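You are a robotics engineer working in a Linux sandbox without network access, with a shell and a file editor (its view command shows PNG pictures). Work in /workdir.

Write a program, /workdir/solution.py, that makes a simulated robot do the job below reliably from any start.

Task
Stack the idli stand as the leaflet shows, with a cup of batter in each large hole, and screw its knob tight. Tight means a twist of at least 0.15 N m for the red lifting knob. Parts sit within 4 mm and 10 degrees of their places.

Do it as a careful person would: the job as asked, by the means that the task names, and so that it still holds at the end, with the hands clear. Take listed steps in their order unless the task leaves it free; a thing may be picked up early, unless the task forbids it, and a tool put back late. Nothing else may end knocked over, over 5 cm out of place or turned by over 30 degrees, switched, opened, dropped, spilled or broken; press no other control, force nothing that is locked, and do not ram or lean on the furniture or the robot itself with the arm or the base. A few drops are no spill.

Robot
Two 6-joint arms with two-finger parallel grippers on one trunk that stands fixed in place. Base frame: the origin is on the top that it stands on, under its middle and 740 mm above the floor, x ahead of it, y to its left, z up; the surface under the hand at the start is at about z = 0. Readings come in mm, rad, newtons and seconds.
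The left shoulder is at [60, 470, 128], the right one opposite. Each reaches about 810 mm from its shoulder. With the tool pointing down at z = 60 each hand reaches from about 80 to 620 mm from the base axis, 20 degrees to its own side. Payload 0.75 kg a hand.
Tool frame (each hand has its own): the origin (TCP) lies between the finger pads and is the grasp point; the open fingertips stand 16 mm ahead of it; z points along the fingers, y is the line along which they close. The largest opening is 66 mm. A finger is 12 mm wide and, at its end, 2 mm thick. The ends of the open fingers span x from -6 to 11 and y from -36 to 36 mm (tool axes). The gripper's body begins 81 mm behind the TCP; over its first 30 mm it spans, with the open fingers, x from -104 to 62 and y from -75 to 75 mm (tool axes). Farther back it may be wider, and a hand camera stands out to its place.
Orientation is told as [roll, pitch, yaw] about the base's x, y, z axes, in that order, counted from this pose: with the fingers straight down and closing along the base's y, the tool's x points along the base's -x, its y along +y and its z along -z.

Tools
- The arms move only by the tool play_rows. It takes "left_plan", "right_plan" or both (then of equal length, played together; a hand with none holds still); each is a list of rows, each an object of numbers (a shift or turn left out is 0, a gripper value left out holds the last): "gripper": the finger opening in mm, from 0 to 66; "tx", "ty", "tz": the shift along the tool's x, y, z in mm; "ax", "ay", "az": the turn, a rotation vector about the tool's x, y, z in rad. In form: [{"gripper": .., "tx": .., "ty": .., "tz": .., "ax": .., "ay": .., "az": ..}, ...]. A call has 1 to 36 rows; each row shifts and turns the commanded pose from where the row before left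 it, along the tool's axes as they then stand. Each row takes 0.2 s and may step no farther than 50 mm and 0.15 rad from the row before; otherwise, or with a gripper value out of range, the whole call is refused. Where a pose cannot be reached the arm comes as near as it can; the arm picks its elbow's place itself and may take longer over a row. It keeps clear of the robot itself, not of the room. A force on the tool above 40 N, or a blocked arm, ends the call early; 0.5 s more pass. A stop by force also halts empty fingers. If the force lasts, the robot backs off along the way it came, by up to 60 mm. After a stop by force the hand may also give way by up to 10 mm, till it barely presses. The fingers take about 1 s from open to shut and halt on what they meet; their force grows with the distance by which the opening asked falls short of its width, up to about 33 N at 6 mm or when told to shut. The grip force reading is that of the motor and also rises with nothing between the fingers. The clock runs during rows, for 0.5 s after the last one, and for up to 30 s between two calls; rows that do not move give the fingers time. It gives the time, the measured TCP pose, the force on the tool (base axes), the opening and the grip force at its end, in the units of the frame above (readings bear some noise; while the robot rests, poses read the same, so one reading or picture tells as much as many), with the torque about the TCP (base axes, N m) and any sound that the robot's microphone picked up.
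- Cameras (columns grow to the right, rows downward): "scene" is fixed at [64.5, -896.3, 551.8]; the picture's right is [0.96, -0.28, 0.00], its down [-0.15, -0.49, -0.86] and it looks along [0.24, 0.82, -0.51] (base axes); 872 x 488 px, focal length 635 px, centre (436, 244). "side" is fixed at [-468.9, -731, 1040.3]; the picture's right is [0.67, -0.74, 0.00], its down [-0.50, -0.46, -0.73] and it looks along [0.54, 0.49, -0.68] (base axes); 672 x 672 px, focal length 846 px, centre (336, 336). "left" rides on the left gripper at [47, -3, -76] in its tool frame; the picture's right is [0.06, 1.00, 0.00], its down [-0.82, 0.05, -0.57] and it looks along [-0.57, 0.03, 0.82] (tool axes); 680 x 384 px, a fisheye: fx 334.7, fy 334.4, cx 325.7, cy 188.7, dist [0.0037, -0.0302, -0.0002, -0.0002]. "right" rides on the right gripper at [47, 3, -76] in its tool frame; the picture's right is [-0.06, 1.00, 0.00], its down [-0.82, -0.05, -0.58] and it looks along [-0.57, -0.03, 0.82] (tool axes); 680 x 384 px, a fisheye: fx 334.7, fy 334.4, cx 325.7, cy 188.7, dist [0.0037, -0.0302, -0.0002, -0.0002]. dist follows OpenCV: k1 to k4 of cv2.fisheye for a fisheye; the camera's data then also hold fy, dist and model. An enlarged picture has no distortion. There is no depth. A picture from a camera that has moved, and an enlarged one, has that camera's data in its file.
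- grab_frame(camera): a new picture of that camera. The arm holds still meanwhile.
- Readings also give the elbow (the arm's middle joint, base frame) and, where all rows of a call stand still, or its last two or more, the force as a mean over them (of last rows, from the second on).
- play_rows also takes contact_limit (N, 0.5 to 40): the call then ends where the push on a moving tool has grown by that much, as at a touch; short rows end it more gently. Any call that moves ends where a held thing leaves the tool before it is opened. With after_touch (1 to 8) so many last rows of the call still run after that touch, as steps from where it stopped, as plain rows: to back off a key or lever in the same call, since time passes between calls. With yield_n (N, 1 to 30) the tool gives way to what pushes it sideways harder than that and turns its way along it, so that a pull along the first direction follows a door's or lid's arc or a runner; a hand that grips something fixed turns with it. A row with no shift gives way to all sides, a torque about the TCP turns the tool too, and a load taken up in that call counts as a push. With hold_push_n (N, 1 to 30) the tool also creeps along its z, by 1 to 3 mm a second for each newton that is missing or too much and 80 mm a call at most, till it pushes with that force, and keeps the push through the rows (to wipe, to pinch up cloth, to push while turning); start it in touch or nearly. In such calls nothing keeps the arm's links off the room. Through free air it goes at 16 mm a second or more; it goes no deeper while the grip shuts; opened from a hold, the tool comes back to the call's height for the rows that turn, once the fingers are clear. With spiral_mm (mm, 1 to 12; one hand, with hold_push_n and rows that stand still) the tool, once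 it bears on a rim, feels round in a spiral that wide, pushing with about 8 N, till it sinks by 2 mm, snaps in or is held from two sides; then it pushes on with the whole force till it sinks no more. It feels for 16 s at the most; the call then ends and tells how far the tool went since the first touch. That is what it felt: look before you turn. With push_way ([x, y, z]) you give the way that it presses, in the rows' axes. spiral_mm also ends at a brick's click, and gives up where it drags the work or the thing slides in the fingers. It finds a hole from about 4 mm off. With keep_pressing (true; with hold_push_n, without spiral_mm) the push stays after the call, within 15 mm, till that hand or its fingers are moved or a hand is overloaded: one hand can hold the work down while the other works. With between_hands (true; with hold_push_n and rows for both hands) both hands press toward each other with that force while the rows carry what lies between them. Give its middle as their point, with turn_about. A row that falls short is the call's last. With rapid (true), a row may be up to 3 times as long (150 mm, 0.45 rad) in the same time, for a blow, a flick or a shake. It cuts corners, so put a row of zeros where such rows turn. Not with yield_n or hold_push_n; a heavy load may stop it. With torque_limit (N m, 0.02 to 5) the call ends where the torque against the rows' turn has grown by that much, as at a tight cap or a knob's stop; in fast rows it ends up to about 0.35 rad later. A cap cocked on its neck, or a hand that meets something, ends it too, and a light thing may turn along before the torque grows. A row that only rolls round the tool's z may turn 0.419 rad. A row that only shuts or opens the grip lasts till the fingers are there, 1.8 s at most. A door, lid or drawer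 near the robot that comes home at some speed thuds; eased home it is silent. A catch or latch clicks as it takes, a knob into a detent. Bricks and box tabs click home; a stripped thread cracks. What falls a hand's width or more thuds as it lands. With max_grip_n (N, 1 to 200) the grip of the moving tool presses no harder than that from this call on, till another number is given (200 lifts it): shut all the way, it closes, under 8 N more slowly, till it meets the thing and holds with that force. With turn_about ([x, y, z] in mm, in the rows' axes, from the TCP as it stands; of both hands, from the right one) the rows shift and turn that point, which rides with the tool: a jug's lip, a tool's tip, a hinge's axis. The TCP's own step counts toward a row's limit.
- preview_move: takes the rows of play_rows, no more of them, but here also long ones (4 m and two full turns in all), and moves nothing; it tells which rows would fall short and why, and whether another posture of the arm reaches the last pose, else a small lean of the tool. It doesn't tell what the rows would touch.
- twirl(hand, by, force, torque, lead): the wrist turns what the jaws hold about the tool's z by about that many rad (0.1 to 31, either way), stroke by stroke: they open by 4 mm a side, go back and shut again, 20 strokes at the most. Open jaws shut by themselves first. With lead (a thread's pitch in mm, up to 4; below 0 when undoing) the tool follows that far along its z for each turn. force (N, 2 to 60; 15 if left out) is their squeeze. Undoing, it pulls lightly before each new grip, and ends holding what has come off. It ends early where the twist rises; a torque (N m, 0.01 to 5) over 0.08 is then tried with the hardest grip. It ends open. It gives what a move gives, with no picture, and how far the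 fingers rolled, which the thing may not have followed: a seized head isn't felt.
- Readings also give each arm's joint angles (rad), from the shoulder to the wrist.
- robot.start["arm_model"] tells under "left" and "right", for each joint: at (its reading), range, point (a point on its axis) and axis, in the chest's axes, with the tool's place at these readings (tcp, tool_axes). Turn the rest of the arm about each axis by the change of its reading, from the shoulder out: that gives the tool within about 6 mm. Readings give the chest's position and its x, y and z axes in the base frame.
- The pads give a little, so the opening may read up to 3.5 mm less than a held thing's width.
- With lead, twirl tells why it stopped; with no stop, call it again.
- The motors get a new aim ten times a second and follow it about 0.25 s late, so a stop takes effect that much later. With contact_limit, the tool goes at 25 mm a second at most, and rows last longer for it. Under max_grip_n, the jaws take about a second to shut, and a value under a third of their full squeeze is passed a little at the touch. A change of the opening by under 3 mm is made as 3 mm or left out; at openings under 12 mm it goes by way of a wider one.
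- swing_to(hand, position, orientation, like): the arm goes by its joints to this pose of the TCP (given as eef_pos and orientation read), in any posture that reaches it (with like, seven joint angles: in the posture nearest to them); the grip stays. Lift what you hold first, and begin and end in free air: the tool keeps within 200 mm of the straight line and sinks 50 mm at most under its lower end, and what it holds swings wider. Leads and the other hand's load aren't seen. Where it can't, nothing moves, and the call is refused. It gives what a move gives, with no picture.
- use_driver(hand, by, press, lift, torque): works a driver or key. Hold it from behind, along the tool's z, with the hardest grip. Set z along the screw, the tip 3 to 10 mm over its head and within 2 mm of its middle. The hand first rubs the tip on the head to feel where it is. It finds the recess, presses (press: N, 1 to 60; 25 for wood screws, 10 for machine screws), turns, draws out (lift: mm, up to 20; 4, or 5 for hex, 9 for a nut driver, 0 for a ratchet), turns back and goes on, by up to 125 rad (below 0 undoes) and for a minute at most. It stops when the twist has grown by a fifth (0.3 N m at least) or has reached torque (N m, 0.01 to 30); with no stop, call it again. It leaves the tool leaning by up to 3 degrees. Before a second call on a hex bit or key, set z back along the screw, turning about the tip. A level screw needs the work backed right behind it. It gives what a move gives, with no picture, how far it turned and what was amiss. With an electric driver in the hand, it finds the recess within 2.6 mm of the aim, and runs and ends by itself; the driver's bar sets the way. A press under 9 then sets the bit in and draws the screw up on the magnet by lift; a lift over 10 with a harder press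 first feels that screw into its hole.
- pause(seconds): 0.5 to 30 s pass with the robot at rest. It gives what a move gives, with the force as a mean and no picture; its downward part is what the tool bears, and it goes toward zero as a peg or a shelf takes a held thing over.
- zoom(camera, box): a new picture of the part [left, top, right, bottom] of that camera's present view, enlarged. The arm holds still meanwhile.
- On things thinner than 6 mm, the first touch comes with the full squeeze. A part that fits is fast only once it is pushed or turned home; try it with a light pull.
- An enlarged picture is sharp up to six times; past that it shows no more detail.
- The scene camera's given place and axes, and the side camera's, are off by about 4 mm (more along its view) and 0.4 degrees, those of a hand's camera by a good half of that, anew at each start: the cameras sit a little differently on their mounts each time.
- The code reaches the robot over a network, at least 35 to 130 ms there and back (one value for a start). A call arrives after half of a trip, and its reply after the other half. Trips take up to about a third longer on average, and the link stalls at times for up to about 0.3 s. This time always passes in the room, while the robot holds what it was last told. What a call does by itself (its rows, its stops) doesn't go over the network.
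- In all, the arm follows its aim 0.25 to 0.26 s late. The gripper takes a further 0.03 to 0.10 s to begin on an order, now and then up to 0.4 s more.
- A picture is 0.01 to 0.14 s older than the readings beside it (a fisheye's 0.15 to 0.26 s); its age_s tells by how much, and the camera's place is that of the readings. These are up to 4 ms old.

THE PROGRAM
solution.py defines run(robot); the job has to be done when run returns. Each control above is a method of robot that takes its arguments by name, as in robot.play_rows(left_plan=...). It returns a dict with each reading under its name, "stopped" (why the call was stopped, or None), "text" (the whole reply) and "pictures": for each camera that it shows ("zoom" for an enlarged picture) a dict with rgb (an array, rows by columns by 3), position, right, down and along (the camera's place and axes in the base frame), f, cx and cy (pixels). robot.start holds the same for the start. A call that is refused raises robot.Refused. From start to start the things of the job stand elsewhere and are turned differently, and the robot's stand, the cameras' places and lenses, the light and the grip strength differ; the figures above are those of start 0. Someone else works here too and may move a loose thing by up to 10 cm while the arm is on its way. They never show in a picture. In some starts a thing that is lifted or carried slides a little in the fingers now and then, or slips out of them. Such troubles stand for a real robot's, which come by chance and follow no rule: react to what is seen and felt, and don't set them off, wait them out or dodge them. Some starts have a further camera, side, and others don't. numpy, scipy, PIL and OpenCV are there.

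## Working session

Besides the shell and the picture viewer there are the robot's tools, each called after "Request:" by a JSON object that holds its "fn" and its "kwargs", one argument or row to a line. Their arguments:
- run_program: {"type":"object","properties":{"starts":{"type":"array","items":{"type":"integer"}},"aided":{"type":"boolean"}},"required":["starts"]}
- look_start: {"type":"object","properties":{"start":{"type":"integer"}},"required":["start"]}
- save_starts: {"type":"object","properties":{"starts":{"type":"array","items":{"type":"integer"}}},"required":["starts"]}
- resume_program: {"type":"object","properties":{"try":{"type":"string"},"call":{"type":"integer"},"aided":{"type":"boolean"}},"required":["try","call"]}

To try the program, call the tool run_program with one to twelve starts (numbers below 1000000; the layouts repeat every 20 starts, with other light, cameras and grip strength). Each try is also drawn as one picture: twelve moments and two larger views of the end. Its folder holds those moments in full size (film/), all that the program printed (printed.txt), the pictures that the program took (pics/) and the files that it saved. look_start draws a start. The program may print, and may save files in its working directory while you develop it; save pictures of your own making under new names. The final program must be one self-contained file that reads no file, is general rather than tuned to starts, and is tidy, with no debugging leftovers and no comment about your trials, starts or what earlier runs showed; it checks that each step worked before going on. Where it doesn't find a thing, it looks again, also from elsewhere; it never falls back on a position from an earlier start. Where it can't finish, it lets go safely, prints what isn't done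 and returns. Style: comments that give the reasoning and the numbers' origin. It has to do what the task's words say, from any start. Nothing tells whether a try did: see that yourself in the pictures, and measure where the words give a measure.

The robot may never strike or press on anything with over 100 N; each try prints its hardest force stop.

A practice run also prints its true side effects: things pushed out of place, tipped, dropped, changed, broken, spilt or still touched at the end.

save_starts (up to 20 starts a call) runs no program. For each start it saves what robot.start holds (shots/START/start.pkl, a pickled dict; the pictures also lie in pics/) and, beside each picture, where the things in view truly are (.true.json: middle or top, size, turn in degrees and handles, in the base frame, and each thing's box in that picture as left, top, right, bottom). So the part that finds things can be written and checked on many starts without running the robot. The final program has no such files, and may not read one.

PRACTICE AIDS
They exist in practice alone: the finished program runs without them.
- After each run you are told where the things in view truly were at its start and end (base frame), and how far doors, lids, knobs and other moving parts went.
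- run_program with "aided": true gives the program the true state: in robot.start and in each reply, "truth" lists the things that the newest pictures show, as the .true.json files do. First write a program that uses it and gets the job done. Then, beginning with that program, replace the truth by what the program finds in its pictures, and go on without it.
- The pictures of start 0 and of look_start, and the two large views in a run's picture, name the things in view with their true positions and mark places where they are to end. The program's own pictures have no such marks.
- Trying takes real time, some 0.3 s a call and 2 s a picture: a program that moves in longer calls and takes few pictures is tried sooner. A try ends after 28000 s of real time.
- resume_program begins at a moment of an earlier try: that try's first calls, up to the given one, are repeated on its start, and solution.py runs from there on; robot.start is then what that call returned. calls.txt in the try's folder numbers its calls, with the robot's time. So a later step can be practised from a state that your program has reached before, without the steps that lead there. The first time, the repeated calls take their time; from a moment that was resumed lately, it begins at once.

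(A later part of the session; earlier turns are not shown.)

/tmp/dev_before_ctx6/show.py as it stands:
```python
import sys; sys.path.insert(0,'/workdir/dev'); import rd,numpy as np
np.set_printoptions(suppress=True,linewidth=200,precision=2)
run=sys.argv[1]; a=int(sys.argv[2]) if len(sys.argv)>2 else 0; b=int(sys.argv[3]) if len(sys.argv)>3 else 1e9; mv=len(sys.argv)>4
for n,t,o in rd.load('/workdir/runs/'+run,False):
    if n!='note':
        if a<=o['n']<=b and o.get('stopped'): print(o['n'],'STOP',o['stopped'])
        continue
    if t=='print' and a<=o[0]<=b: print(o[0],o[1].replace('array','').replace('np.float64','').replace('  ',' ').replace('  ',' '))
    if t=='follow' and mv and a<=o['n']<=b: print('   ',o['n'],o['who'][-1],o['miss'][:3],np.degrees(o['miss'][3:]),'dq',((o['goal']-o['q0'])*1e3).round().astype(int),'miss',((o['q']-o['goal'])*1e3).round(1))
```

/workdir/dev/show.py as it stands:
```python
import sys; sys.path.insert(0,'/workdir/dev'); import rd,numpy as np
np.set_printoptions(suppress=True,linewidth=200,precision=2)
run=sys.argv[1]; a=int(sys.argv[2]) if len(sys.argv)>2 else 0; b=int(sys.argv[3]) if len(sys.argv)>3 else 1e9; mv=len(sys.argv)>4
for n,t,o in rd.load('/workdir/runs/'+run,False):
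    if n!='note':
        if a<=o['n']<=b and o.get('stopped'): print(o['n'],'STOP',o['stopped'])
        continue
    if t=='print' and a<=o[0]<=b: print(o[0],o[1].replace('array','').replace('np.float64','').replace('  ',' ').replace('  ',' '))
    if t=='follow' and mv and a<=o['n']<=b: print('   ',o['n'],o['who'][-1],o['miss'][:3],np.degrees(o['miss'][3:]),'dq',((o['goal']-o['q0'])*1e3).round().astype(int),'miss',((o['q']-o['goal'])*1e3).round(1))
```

Request:
{"fn": "run_program", "kwargs": {
  "starts": [20,23,25,26,27,28,29,30]
}}

```text
start 20: the program ran to its end; ended at 1413 s after 625 calls; force stops 0; side effects: none; picture: runs/017_start20/film.png
truly, at the start (base frame, mm): idli stand base middle [398.0, 4.0, 82.0], turned -93.0 degrees; idli cup middle [244.0, 471.0, 19.0], turned -91.0 degrees; idli cup middle [243.0, 379.0, 19.0], turned -91.0 degrees; idli cup middle [241.0, 287.0, 19.0], turned -91.0 degrees; idli cup middle [240.0, 195.0, 19.0], turned -91.0 degrees; black spacer middle [248.0, -154.0, 18.0], turned -89.0 degrees; holed idli plate middle [422.0, -210.0, 13.0], turned -89.0 degrees; idli cup middle [349.0, 469.0, 19.0], turned -91.0 degrees; idli cup middle [348.0, 377.0, 19.0], turned -91.0 degrees; idli cup middle [346.0, 285.0, 19.0], turned -91.0 degrees; idli cup middle [345.0, 193.0, 19.0], turned -91.0 degrees; black spacer middle [249.0, -209.0, 18.0], turned -89.0 degrees; holed idli plate middle [289.0, -400.0, 13.0], turned -89.0 degrees; idli cup middle [454.0, 468.0, 19.0], turned -91.0 degrees; idli cup middle [453.0, 376.0, 19.0], turned -91.0 degrees; idli cup middle [451.0, 284.0, 19.0], turned -91.0 degrees
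truly, at the end (base frame, mm): idli stand base middle [215.0, 1.0, 82.0], turned -73.0 degrees; idli cup middle [190.0, -43.0, 109.0], turned -135.0 degrees; idli cup middle [239.0, 46.0, 65.0], turned 120.0 degrees; idli cup middle [239.0, 46.0, 22.0], turned 144.0 degrees; idli cup middle [260.0, -23.0, 22.0], turned 52.0 degrees; black spacer middle [216.0, 1.0, 51.0], turned 42.0 degrees; holed idli plate middle [215.0, 1.0, 73.0], turned 16.0 degrees; idli cup middle [239.0, 46.0, 109.0], turned -73.0 degrees; idli cup middle [170.0, 26.0, 65.0], turned -13.0 degrees; idli cup middle [259.0, -23.0, 65.0], turned -73.0 degrees; idli cup middle [191.0, -43.0, 22.0], turned 95.0 degrees; black spacer middle [215.0, 1.0, 95.0], turned 42.0 degrees; holed idli plate middle [215.0, 1.0, 117.0], turned -74.0 degrees; idli cup middle [171.0, 26.0, 109.0], turned -8.0 degrees; idli cup middle [259.0, -23.0, 109.0], turned 57.0 degrees; idli cup middle [191.0, -43.0, 65.0], turned 64.0 degrees
Setback at cup 1 of tier 1: stopped in row 1 (left hand): the held thing left the tool; the commanded pose is now the measured one
Setback at cup 1 of tier 1: the cup is not in its place
Setback at the plate of tier 2: the fingers shut to 0 mm instead of on the plate
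Setback at the plate of tier 2: the plate was no longer where it had been seen
Done: the stand is stacked and its knob is tight.

start 23: the program ran to its end; ended at 1364 s after 596 calls; force stops 0; side effects: none; picture: runs/017_start23/film.png
truly, at the start (base frame, mm): idli stand base middle [396.0, 3.0, 82.0], turned -95.0 degrees; idli cup middle [236.0, 461.0, 19.0], turned -87.0 degrees; idli cup middle [242.0, 369.0, 19.0], turned -87.0 degrees; idli cup middle [247.0, 278.0, 19.0], turned -87.0 degrees; idli cup middle [253.0, 186.0, 19.0], turned -87.0 degrees; black spacer middle [257.0, -157.0, 18.0], turned -93.0 degrees; holed idli plate middle [427.0, -225.0, 13.0], turned -93.0 degrees; idli cup middle [341.0, 467.0, 19.0], turned -87.0 degrees; idli cup middle [347.0, 376.0, 19.0], turned -87.0 degrees; idli cup middle [352.0, 284.0, 19.0], turned -87.0 degrees; idli cup middle [357.0, 192.0, 19.0], turned -87.0 degrees; black spacer middle [254.0, -212.0, 18.0], turned -93.0 degrees; holed idli plate middle [282.0, -405.0, 13.0], turned -93.0 degrees; idli cup middle [446.0, 474.0, 19.0], turned -87.0 degrees; idli cup middle [451.0, 382.0, 19.0], turned -87.0 degrees; idli cup middle [457.0, 290.0, 19.0], turned -87.0 degrees
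truly, at the end (base frame, mm): idli stand base middle [221.0, -6.0, 82.0], turned -82.0 degrees; idli cup middle [192.0, -48.0, 109.0], turned -125.0 degrees; idli cup middle [189.0, -45.0, 65.0], turned 85.0 degrees; idli cup middle [251.0, 35.0, 22.0], turned 134.0 degrees; idli cup middle [261.0, -36.0, 22.0], turned 110.0 degrees; black spacer middle [221.0, -5.0, 51.0], turned 26.0 degrees; holed idli plate middle [221.0, -5.0, 73.0], turned -83.0 degrees; idli cup middle [251.0, 36.0, 109.0], turned -75.0 degrees; idli cup middle [181.0, 26.0, 65.0], turned -16.0 degrees; idli cup middle [260.0, -37.0, 65.0], turned -81.0 degrees; idli cup middle [190.0, -46.0, 22.0], turned 91.0 degrees; black spacer middle [221.0, -6.0, 95.0], turned 31.0 degrees; holed idli plate middle [221.0, -6.0, 117.0], turned -81.0 degrees; idli cup middle [180.0, 24.0, 109.0], turned -11.0 degrees; idli cup middle [263.0, -35.0, 109.0], turned 56.0 degrees; idli cup middle [252.0, 34.0, 65.0], turned 140.0 degrees
Done: the stand is stacked and its knob is tight.

start 25: the program ran to its end; ended at 1318 s after 581 calls; force stops 0; side effects: none; picture: runs/017_start25/film.png
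truly, at the start (base frame, mm): idli stand base middle [382.0, 0.0, 82.0], turned -90.0 degrees; idli cup middle [254.0, 461.0, 19.0], turned -95.0 degrees; idli cup middle [246.0, 369.0, 19.0], turned -95.0 degrees; idli cup middle [239.0, 278.0, 19.0], turned -95.0 degrees; idli cup middle [231.0, 186.0, 19.0], turned -95.0 degrees; black spacer middle [263.0, -145.0, 18.0], turned -91.0 degrees; holed idli plate middle [435.0, -208.0, 13.0], turned -91.0 degrees; idli cup middle [358.0, 453.0, 19.0], turned -95.0 degrees; idli cup middle [351.0, 361.0, 19.0], turned -95.0 degrees; idli cup middle [343.0, 269.0, 19.0], turned -95.0 degrees; idli cup middle [336.0, 177.0, 19.0], turned -95.0 degrees; black spacer middle [262.0, -200.0, 18.0], turned -91.0 degrees; holed idli plate middle [295.0, -392.0, 13.0], turned -91.0 degrees; idli cup middle [463.0, 444.0, 19.0], turned -95.0 degrees; idli cup middle [455.0, 352.0, 19.0], turned -95.0 degrees; idli cup middle [448.0, 261.0, 19.0], turned -95.0 degrees
truly, at the end (base frame, mm): idli stand base middle [210.0, 1.0, 82.0], turned -70.0 degrees; idli cup middle [255.0, -21.0, 109.0], turned 19.0 degrees; idli cup middle [234.0, 47.0, 65.0], turned 124.0 degrees; idli cup middle [231.0, 46.0, 22.0], turned 140.0 degrees; idli cup middle [256.0, -21.0, 22.0], turned 129.0 degrees; black spacer middle [210.0, 1.0, 51.0], turned 30.0 degrees; holed idli plate middle [210.0, 1.0, 73.0], turned -72.0 degrees; idli cup middle [165.0, 23.0, 109.0], turned -95.0 degrees; idli cup middle [165.0, 24.0, 65.0], turned -16.0 degrees; idli cup middle [255.0, -21.0, 65.0], turned -77.0 degrees; idli cup middle [189.0, -45.0, 22.0], turned 93.0 degrees; black spacer middle [210.0, 1.0, 95.0], turned 37.0 degrees; holed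 idli plate middle [210.0, 1.0, 117.0], turned -71.0 degrees; idli cup middle [232.0, 47.0, 109.0], turned -179.0 degrees; idli cup middle [188.0, -44.0, 109.0], turned -41.0 degrees; idli cup middle [187.0, -44.0, 65.0], turned 67.0 degrees
Done: the stand is stacked and its knob is tight.

start 26: the program ran to its end; ended at 1606 s after 794 calls; force stops 0; side effects: none; picture: runs/017_start26/film.png
truly, at the start (base frame, mm): idli stand base middle [369.0, 4.0, 82.0], turned -95.0 degrees; idli cup middle [234.0, 460.0, 19.0], turned -87.0 degrees; idli cup middle [239.0, 368.0, 19.0], turned -87.0 degrees; idli cup middle [243.0, 276.0, 19.0], turned -87.0 degrees; idli cup middle [248.0, 185.0, 19.0], turned -87.0 degrees; black spacer middle [250.0, -159.0, 18.0], turned -92.0 degrees; holed idli plate middle [421.0, -224.0, 13.0], turned -92.0 degrees; idli cup middle [339.0, 465.0, 19.0], turned -87.0 degrees; idli cup middle [344.0, 373.0, 19.0], turned -87.0 degrees; idli cup middle [348.0, 282.0, 19.0], turned -87.0 degrees; idli cup middle [353.0, 190.0, 19.0], turned -87.0 degrees; black spacer middle [249.0, -214.0, 18.0], turned -92.0 degrees; holed idli plate middle [280.0, -407.0, 13.0], turned -92.0 degrees; idli cup middle [444.0, 470.0, 19.0], turned -87.0 degrees; idli cup middle [448.0, 379.0, 19.0], turned -87.0 degrees; idli cup middle [453.0, 287.0, 19.0], turned -87.0 degrees
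truly, at the end (base frame, mm): idli stand base middle [220.0, 0.0, 82.0], turned -75.0 degrees; idli cup middle [195.0, -44.0, 109.0], turned -94.0 degrees; idli cup middle [195.0, -43.0, 66.0], turned 99.0 degrees; idli cup middle [246.0, 44.0, 22.0], turned 141.0 degrees; idli cup middle [264.0, -25.0, 22.0], turned 123.0 degrees; holed idli plate middle [220.0, 0.0, 74.0], turned -75.0 degrees; idli cup middle [314.0, 441.0, 28.0], turned -67.0 degrees; idli cup middle [177.0, 26.0, 66.0], turned -3.0 degrees; idli cup middle [264.0, -24.0, 65.0], turned -70.0 degrees; idli cup middle [194.0, -43.0, 22.0], turned 93.0 degrees; black spacer middle [221.0, 0.0, 96.0], turned 40.0 degrees; holed idli plate middle [221.0, 0.0, 118.0], turned -75.0 degrees; idli cup middle [444.0, 470.0, 19.0], turned -87.0 degrees; idli cup middle [264.0, -25.0, 108.0], turned 61.0 degrees; idli cup middle [245.0, 44.0, 66.0], turned 141.0 degrees; idli cup middle [177.0, 26.0, 22.0], turned -43.0 degrees
Setback at the plate of tier 2: stopped in row 8 (right hand): the held thing left the tool; the commanded pose is now the measured one
Setback at the plate of tier 2: the plate is not in its place
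Setback at cup 3 of tier 3: stopped in row 10 (left hand): the held thing left the tool; the commanded pose is now the measured one
Setback at cup 3 of tier 3: the cup is not in its place
Setback at cup 3 of tier 3: the cup is not in its place
Setback at cup 3 of tier 3: the cup is not in its place
Setback at cup 3 of tier 3: the cup is not in its place
Setback at cup 3 of tier 3: the cup is not in its place
Setback at cup 3 of tier 3: the cup is not in its place
Setback at cup 3 of tier 3: the cup was no longer where it had been seen
Not done: cup 3 of tier 3 and all that follows, as it failed 8 times.

start 27: the program ran to its end; ended at 1369 s after 604 calls; force stops 0; side effects: none; picture: runs/017_start27/film.png
truly, at the start (base frame, mm): idli stand base middle [364.0, -20.0, 82.0], turned -83.0 degrees; idli cup middle [251.0, 457.0, 19.0], turned -94.0 degrees; idli cup middle [244.0, 365.0, 19.0], turned -94.0 degrees; idli cup middle [238.0, 274.0, 19.0], turned -94.0 degrees; idli cup middle [231.0, 182.0, 19.0], turned -94.0 degrees; black spacer middle [254.0, -182.0, 18.0], turned -90.0 degrees; holed idli plate middle [427.0, -242.0, 13.0], turned -90.0 degrees; idli cup middle [355.0, 450.0, 19.0], turned -94.0 degrees; idli cup middle [349.0, 358.0, 19.0], turned -94.0 degrees; idli cup middle [343.0, 266.0, 19.0], turned -94.0 degrees; idli cup middle [336.0, 174.0, 19.0], turned -94.0 degrees; black spacer middle [254.0, -237.0, 18.0], turned -90.0 degrees; holed idli plate middle [291.0, -429.0, 13.0], turned -90.0 degrees; idli cup middle [460.0, 442.0, 19.0], turned -94.0 degrees; idli cup middle [454.0, 351.0, 19.0], turned -94.0 degrees; idli cup middle [447.0, 259.0, 19.0], turned -94.0 degrees
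truly, at the end (base frame, mm): idli stand base middle [218.0, -6.0, 82.0], turned -75.0 degrees; idli cup middle [242.0, 38.0, 109.0], turned -9.0 degrees; idli cup middle [174.0, 20.0, 65.0], turned -176.0 degrees; idli cup middle [242.0, 38.0, 22.0], turned 136.0 degrees; idli cup middle [261.0, -31.0, 22.0], turned -91.0 degrees; black spacer middle [218.0, -5.0, 51.0], turned 24.0 degrees; holed idli plate middle [217.0, -6.0, 73.0], turned -76.0 degrees; idli cup middle [261.0, -31.0, 109.0], turned 15.0 degrees; idli cup middle [243.0, 38.0, 65.0], turned -164.0 degrees; idli cup middle [260.0, -31.0, 65.0], turned -81.0 degrees; idli cup middle [192.0, -50.0, 22.0], turned 89.0 degrees; black spacer middle [217.0, -6.0, 95.0], turned 38.0 degrees; holed idli plate middle [217.0, -6.0, 117.0], turned -75.0 degrees; idli cup middle [173.0, 20.0, 109.0], turned -99.0 degrees; idli cup middle [192.0, -49.0, 109.0], turned -44.0 degrees; idli cup middle [192.0, -49.0, 65.0], turned 57.0 degrees
Setback at cup 1 of tier 1: the cup was no longer where it had been seen
Done: the stand is stacked and its knob is tight.

start 28: the program ran to its end; ended at 1366 s after 592 calls; force stops 0; side effects: none; picture: runs/017_start28/film.png
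truly, at the start (base frame, mm): idli stand base middle [400.0, 7.0, 82.0], turned -92.0 degrees; idli cup middle [252.0, 475.0, 19.0], turned -94.0 degrees; idli cup middle [245.0, 383.0, 19.0], turned -94.0 degrees; idli cup middle [238.0, 291.0, 19.0], turned -94.0 degrees; idli cup middle [232.0, 199.0, 19.0], turned -94.0 degrees; black spacer middle [261.0, -166.0, 18.0], turned -91.0 degrees; holed idli plate middle [432.0, -230.0, 13.0], turned -91.0 degrees; idli cup middle [356.0, 467.0, 19.0], turned -94.0 degrees; idli cup middle [350.0, 375.0, 19.0], turned -94.0 degrees; idli cup middle [343.0, 283.0, 19.0], turned -94.0 degrees; idli cup middle [336.0, 192.0, 19.0], turned -94.0 degrees; black spacer middle [260.0, -221.0, 18.0], turned -91.0 degrees; holed idli plate middle [293.0, -414.0, 13.0], turned -91.0 degrees; idli cup middle [461.0, 459.0, 19.0], turned -94.0 degrees; idli cup middle [454.0, 368.0, 19.0], turned -94.0 degrees; idli cup middle [448.0, 276.0, 19.0], turned -94.0 degrees
truly, at the end (base frame, mm): idli stand base middle [223.0, -6.0, 82.0], turned -73.0 degrees; idli cup middle [268.0, -29.0, 109.0], turned 11.0 degrees; idli cup middle [246.0, 39.0, 65.0], turned 113.0 degrees; idli cup middle [179.0, 18.0, 22.0], turned -18.0 degrees; idli cup middle [267.0, -30.0, 22.0], turned 121.0 degrees; holed idli plate middle [223.0, -6.0, 73.0], turned -74.0 degrees; idli cup middle [177.0, 17.0, 109.0], turned -98.0 degrees; idli cup middle [178.0, 19.0, 65.0], turned -19.0 degrees; idli cup middle [266.0, -30.0, 65.0], turned -80.0 degrees; idli cup middle [199.0, -50.0, 22.0], turned 91.0 degrees; black spacer middle [223.0, -6.0, 95.0], turned 38.0 degrees; holed idli plate middle [223.0, -6.0, 117.0], turned -72.0 degrees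; idli cup middle [245.0, 40.0, 109.0], turned -175.0 degrees; idli cup middle [200.0, -51.0, 109.0], turned -38.0 degrees; idli cup middle [198.0, -50.0, 65.0], turned 58.0 degrees; idli cup middle [246.0, 39.0, 22.0], turned 139.0 degrees
Setback at spacer 3: the spacer was no longer where it had been seen
Done: the stand is stacked and its knob is tight.

start 29: the program ran to its end; ended at 1351 s after 581 calls; force stops 0; side effects: none; picture: runs/017_start29/film.png
truly, at the start (base frame, mm): idli stand base middle [372.0, 10.0, 82.0], turned -88.0 degrees; idli cup middle [241.0, 455.0, 19.0], turned -89.0 degrees; idli cup middle [242.0, 363.0, 19.0], turned -89.0 degrees; idli cup middle [243.0, 271.0, 19.0], turned -89.0 degrees; idli cup middle [245.0, 179.0, 19.0], turned -89.0 degrees; black spacer middle [252.0, -155.0, 18.0], turned -91.0 degrees; holed idli plate middle [423.0, -219.0, 13.0], turned -91.0 degrees; idli cup middle [346.0, 456.0, 19.0], turned -89.0 degrees; idli cup middle [347.0, 364.0, 19.0], turned -89.0 degrees; idli cup middle [348.0, 272.0, 19.0], turned -89.0 degrees; idli cup middle [350.0, 180.0, 19.0], turned -89.0 degrees; black spacer middle [251.0, -210.0, 18.0], turned -91.0 degrees; holed idli plate middle [284.0, -403.0, 13.0], turned -91.0 degrees; idli cup middle [451.0, 457.0, 19.0], turned -89.0 degrees; idli cup middle [452.0, 365.0, 19.0], turned -89.0 degrees; idli cup middle [453.0, 273.0, 19.0], turned -89.0 degrees
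truly, at the end (base frame, mm): idli stand base middle [214.0, -5.0, 82.0], turned -68.0 degrees; idli cup middle [261.0, -27.0, 109.0], turned 29.0 degrees; idli cup middle [169.0, 15.0, 65.0], turned 33.0 degrees; idli cup middle [168.0, 14.0, 22.0], turned 34.0 degrees; idli cup middle [194.0, -52.0, 22.0], turned -51.0 degrees; black spacer middle [214.0, -6.0, 51.0], turned 30.0 degrees; holed idli plate middle [214.0, -6.0, 73.0], turned -69.0 degrees; idli cup middle [168.0, 15.0, 109.0], turned -87.0 degrees; idli cup middle [235.0, 41.0, 65.0], turned -153.0 degrees; idli cup middle [195.0, -52.0, 65.0], turned 117.0 degrees; idli cup middle [260.0, -26.0, 22.0], turned 94.0 degrees; black spacer middle [214.0, -6.0, 95.0], turned 38.0 degrees; holed idli plate middle [214.0, -5.0, 117.0], turned -69.0 degrees; idli cup middle [236.0, 41.0, 109.0], turned -172.0 degrees; idli cup middle [194.0, -52.0, 109.0], turned -34.0 degrees; idli cup middle [260.0, -26.0, 65.0], turned 88.0 degrees
Done: the stand is stacked and its knob is tight.

start 30: the program ran to its end; ended at 1824 s after 919 calls; force stops 0; side effects: none; picture: runs/017_start30/film.png
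truly, at the start (base frame, mm): idli stand base middle [372.0, -5.0, 82.0], turned -89.0 degrees; idli cup middle [248.0, 443.0, 19.0], turned -91.0 degrees; idli cup middle [246.0, 351.0, 19.0], turned -91.0 degrees; idli cup middle [244.0, 259.0, 19.0], turned -91.0 degrees; idli cup middle [242.0, 167.0, 19.0], turned -91.0 degrees; black spacer middle [234.0, -191.0, 18.0], turned -86.0 degrees; holed idli plate middle [411.0, -240.0, 13.0], turned -86.0 degrees; idli cup middle [353.0, 441.0, 19.0], turned -91.0 degrees; idli cup middle [351.0, 349.0, 19.0], turned -91.0 degrees; idli cup middle [349.0, 257.0, 19.0], turned -91.0 degrees; idli cup middle [347.0, 165.0, 19.0], turned -91.0 degrees; black spacer middle [238.0, -246.0, 18.0], turned -86.0 degrees; holed idli plate middle [287.0, -435.0, 13.0], turned -86.0 degrees; idli cup middle [458.0, 439.0, 19.0], turned -91.0 degrees; idli cup middle [456.0, 347.0, 19.0], turned -91.0 degrees; idli cup middle [454.0, 255.0, 19.0], turned -91.0 degrees
truly, at the end (base frame, mm): idli stand base middle [222.0, 4.0, 82.0], turned -71.0 degrees; idli cup middle [244.0, 51.0, 110.0], turned 4.0 degrees; idli cup middle [176.0, 26.0, 109.0], turned -38.0 degrees; idli cup middle [177.0, 27.0, 22.0], turned 32.0 degrees; idli cup middle [199.0, -41.0, 22.0], turned -50.0 degrees; black spacer middle [222.0, 4.0, 52.0], turned 36.0 degrees; holed idli plate middle [222.0, 5.0, 74.0], turned 19.0 degrees; idli cup middle [201.0, -42.0, 109.0], turned -38.0 degrees; idli cup middle [176.0, 26.0, 65.0], turned 148.0 degrees; idli cup middle [201.0, -41.0, 65.0], turned 101.0 degrees; idli cup middle [267.0, -18.0, 22.0], turned 83.0 degrees; black spacer middle [222.0, 4.0, 95.0], turned 31.0 degrees; holed idli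 plate middle [222.0, 5.0, 117.0], turned -159.0 degrees; idli cup middle [268.0, -16.0, 110.0], turned 23.0 degrees; idli cup middle [244.0, 50.0, 66.0], turned -146.0 degrees; idli cup middle [268.0, -17.0, 66.0], turned 93.0 degrees
Setback at the plate of tier 2: the fingers shut to 0 mm instead of on the plate
Setback at the plate of tier 2: the plate was no longer where it had been seen
Setback at cup 3 of tier 2: stopped in row 24 (left hand): the held thing left the tool; the commanded pose is now the measured one
Setback at cup 3 of tier 2: the cup is not in its place
Setback at spacer 3: the spacer was no longer where it had been seen
Setback at spacer 3: the spacer was no longer where it had been seen
Setback at spacer 3: the spacer was no longer where it had been seen
Setback at spacer 3: the spacer was no longer where it had been seen
Setback at spacer 3: the spacer was no longer where it had been seen
Setback at spacer 3: the spacer was no longer where it had been seen
Setback at spacer 3: the spacer was no longer where it had been seen
Setback at spacer 3: the spacer was no longer where it had been seen
Not done: spacer 3 and all that follows, as it failed 8 times.
```

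```bash
cd /workdir
python3 dev/show.py 017_start26 | grep -n -E "Setback|search" | cut -c1-150; python3 dev/show.py 017_start30 | grep -E "Setback|search|groups|sight spacer" | cut -c1-190
```

```text
97:214 Setback at the plate of tier 2: stopped in row 8 (right hand): the held thing left the tool; the commanded pose is now the measured one
98:223 search plate [ 423.594 -218.712 40.167] [([ 422.93973847, -219.72768729, 7.  ])]
99:223 Setback at the plate of tier 2: the plate is not in its place
221:415 Setback at cup 3 of tier 3: stopped in row 10 (left hand): the held thing left the tool; the commanded pose is now the measured one
222:476 search cup [335.316 471.943 77.257] []
223:476 Setback at cup 3 of tier 3: the cup is not in its place
224:534 search cup [335.316 471.943 77.257] []
225:534 Setback at cup 3 of tier 3: the cup is not in its place
226:592 search cup [335.316 471.943 77.257] []
227:592 Setback at cup 3 of tier 3: the cup is not in its place
228:650 search cup [335.316 471.943 77.257] []
229:650 Setback at cup 3 of tier 3: the cup is not in its place
230:708 search cup [335.316 471.943 77.257] []
231:708 Setback at cup 3 of tier 3: the cup is not in its place
232:734 search cup [335.316 471.943 77.257] [([310.75687662, 446.19609717, 30.  ])]
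233:734 Setback at cup 3 of tier 3: the cup is not in its place
237:793 search cup [310.757 446.196 30. ] []
238:793 Setback at cup 3 of tier 3: the cup was no longer where it had been seen
50 groups cup [(5, 348, 442), (5, 345, 259), (3, 448, 164), (4, 450, 255), (4, 344, 166), (4, 239, 260), (3, 238, 351), (3, 452, 349), (2, 452, 439), (2, 236, 169)]
50 groups spacer [(5, 237, -298), (4, 234, -243), (3, 230, -188)]
50 groups washer [(8, 452, -385)]
50 groups knob [(5, 457, -460)]
184  sight spacer ((0.81), (0.81), True)
192  sight spacer ((0.95), (0.68), True)
203  sight spacer ((0.89), (0.55), True)
211 Setback at the plate of tier 2: the fingers shut to 0 mm instead of on the plate
220 search plate [ 406.41 -239.974 7.12 ] [([ 340.97557657, -239.3681832 , 7.  ])]
220 Setback at the plate of tier 2: the plate was no longer where it had been seen
292 Setback at cup 3 of tier 2: stopped in row 24 (left hand): the held thing left the tool; the commanded pose is now the measured one
303 search cup [284.08 325.053 98.291] [([349.27245749, 350.01060772, 30.  ]), ([274.70087621, 331.77776017, 30.  ])]
303 Setback at cup 3 of tier 2: the cup is not in its place
348  sight spacer ((0.9), (0.9), True)
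356  sight spacer ((0.96), (0.67), True)
367  sight spacer ((0.89), (0.53), True)
447 search cup None [([275.50566566, 332.03752504, 34.  ])]
482 search cup None [([246.20469951, 444.59547389, 30.  ])]
501  sight spacer ((0.92), (0.92), False)
505 search spacer [ 237.516 -299.73 30.978] [([ 237.34998838, -300.24677428, 31.  ])]
505 Setback at spacer 3: the spacer was no longer where it had been seen
509  sight spacer ((0.85), (0.85), False)
564 search spacer [ 237.35 -300.247 31. ] [([ 236.95228789, -300.40984255, 31.  ])]
564 Setback at spacer 3: the spacer was no longer where it had been seen
568  sight spacer ((0.85), (0.85), False)
623 search spacer [ 236.952 -300.41 31. ] [([ 236.99074403, -300.30086293, 31.  ])]
623 Setback at spacer 3: the spacer was no longer where it had been seen
627  sight spacer ((0.84), (0.84), False)
682 search spacer [ 236.991 -300.301 31. ] [([ 237.00655651, -300.33045154, 31.  ])]
682 Setback at spacer 3: the spacer was no longer where it had been seen
686  sight spacer ((0.84), (0.84), False)
741 search spacer [ 237.007 -300.33 31. ] [([ 236.99301526, -300.35438316, 31.  ])]
741 Setback at spacer 3: the spacer was no longer where it had been seen
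745  sight spacer ((0.8), (0.8), False)
800 search spacer [ 236.993 -300.354 31. ] [([ 237.01046422, -300.25699002, 31.  ])]
800 Setback at spacer 3: the spacer was no longer where it had been seen
804  sight spacer ((0.84), (0.84), False)
859 search spacer [ 237.01 -300.257 31. ] [([ 236.97508329, -300.40535582, 31.  ])]
859 Setback at spacer 3: the spacer was no longer where it had been seen
863  sight spacer ((0.85), (0.85), False)
918 search spacer [ 236.975 -300.405 31. ] [([ 236.97733094, -300.31775432, 31.  ])]
918 Setback at spacer 3: the spacer was no longer where it had been seen
```

View /workdir/runs/017_start26/film.png

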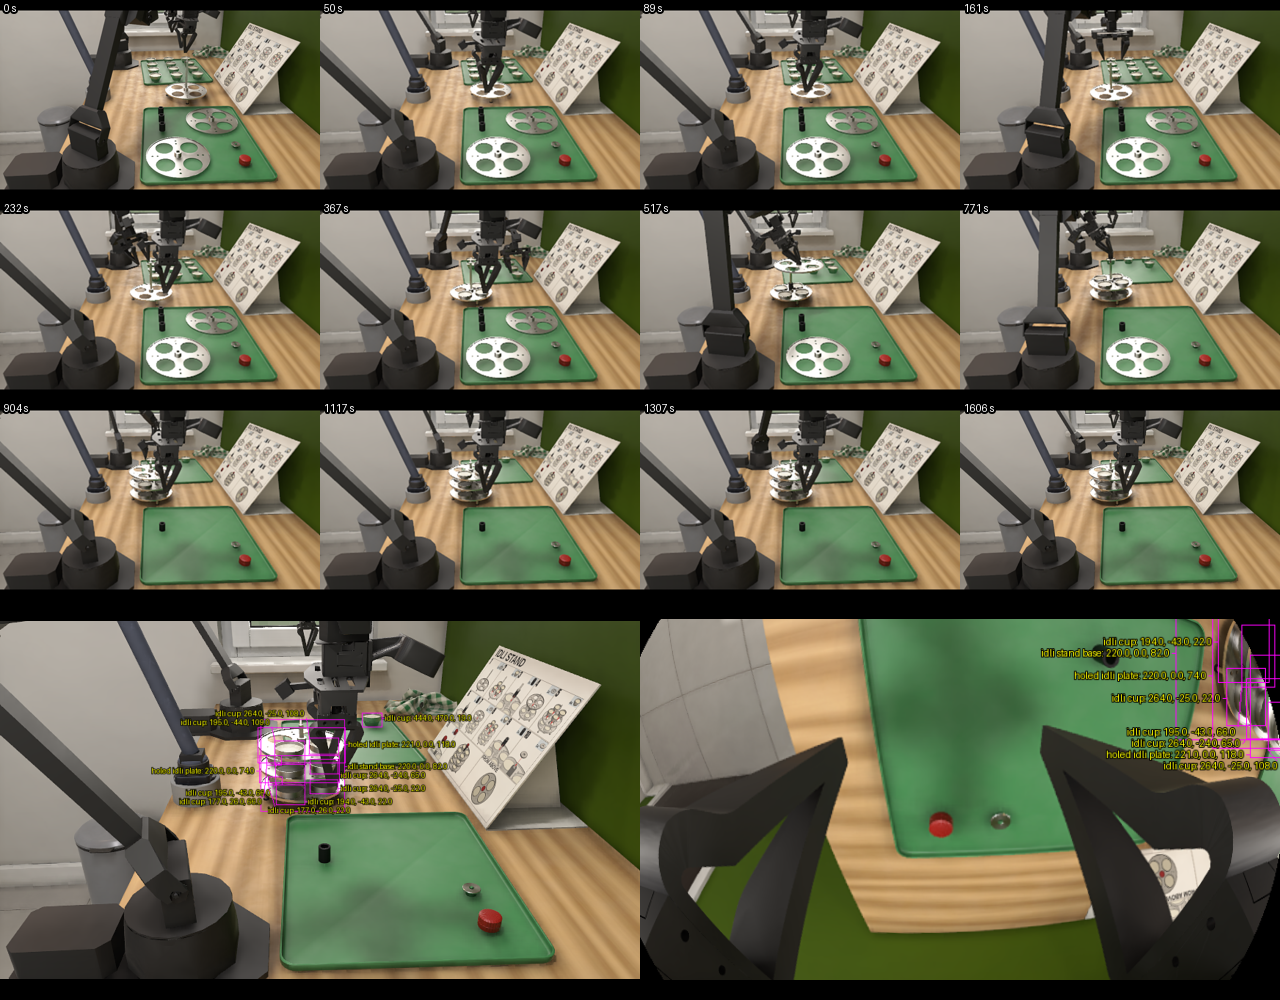

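```bash
cd /workdir && wc -l dev/*.py && ls
```

```text
    32 dev/base0.py
     2 dev/build.py
    11 dev/c1.py
     9 dev/c10.py
    13 dev/c11.py
     3 dev/c2.py
    18 dev/c3.py
    27 dev/c4.py
    26 dev/c5.py
    13 dev/c6.py
    26 dev/c7.py
    12 dev/c8.py
    16 dev/c9.py
   736 dev/core.py
   678 dev/core_v1.py
    45 dev/err1.py
    48 dev/err2.py
    27 dev/expA.py
    30 dev/expB.py
    24 dev/expC.py
    16 dev/expD.py
    29 dev/expE.py
    41 dev/expK.py
    49 dev/expW.py
    10 dev/fitview.py
    24 dev/fr1.py
    20 dev/fr2.py
    26 dev/fr3.py
    14 dev/fr4.py
     8 dev/fr5.py
    10 dev/geo1.py
    24 dev/geo2.py
    10 dev/geo3.py
    25 dev/geo4.py
   516 dev/job.py
   227 dev/job_v1.py
    21 dev/kin0.py
    50 dev/log.py
    10 dev/mkstate.py
    72 dev/mock.py
    34 dev/off.py
    17 dev/p1.py
    14 dev/p2.py
   156 dev/parts.py
   120 dev/parts_v1.py
    13 dev/q1.py
     8 dev/q2.py
    12 dev/q3.py
    14 dev/q4.py
    10 dev/q5.py
    14 dev/r1.py
    17 dev/r2.py
    12 dev/rd.py
   223 dev/scene.py
   136 dev/scene_v1.py
     9 dev/show.py
     3 dev/state.py
   222 dev/survey.py
   116 dev/survey_v1.py
    46 dev/t1.py
    51 dev/t2.py
    18 dev/t3.py
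    20 dev/t4.py
    24 dev/t5.py
    71 dev/vis0.py
    13 dev/w1.py
    26 dev/w2.py
    13 dev/w3.py
     8 dev/w4.py
    22 dev/w5.py
     8 dev/z1.py
  4468 total
dev
mont.py
pics
runs
shots
solution.py
start0
summ.py
```

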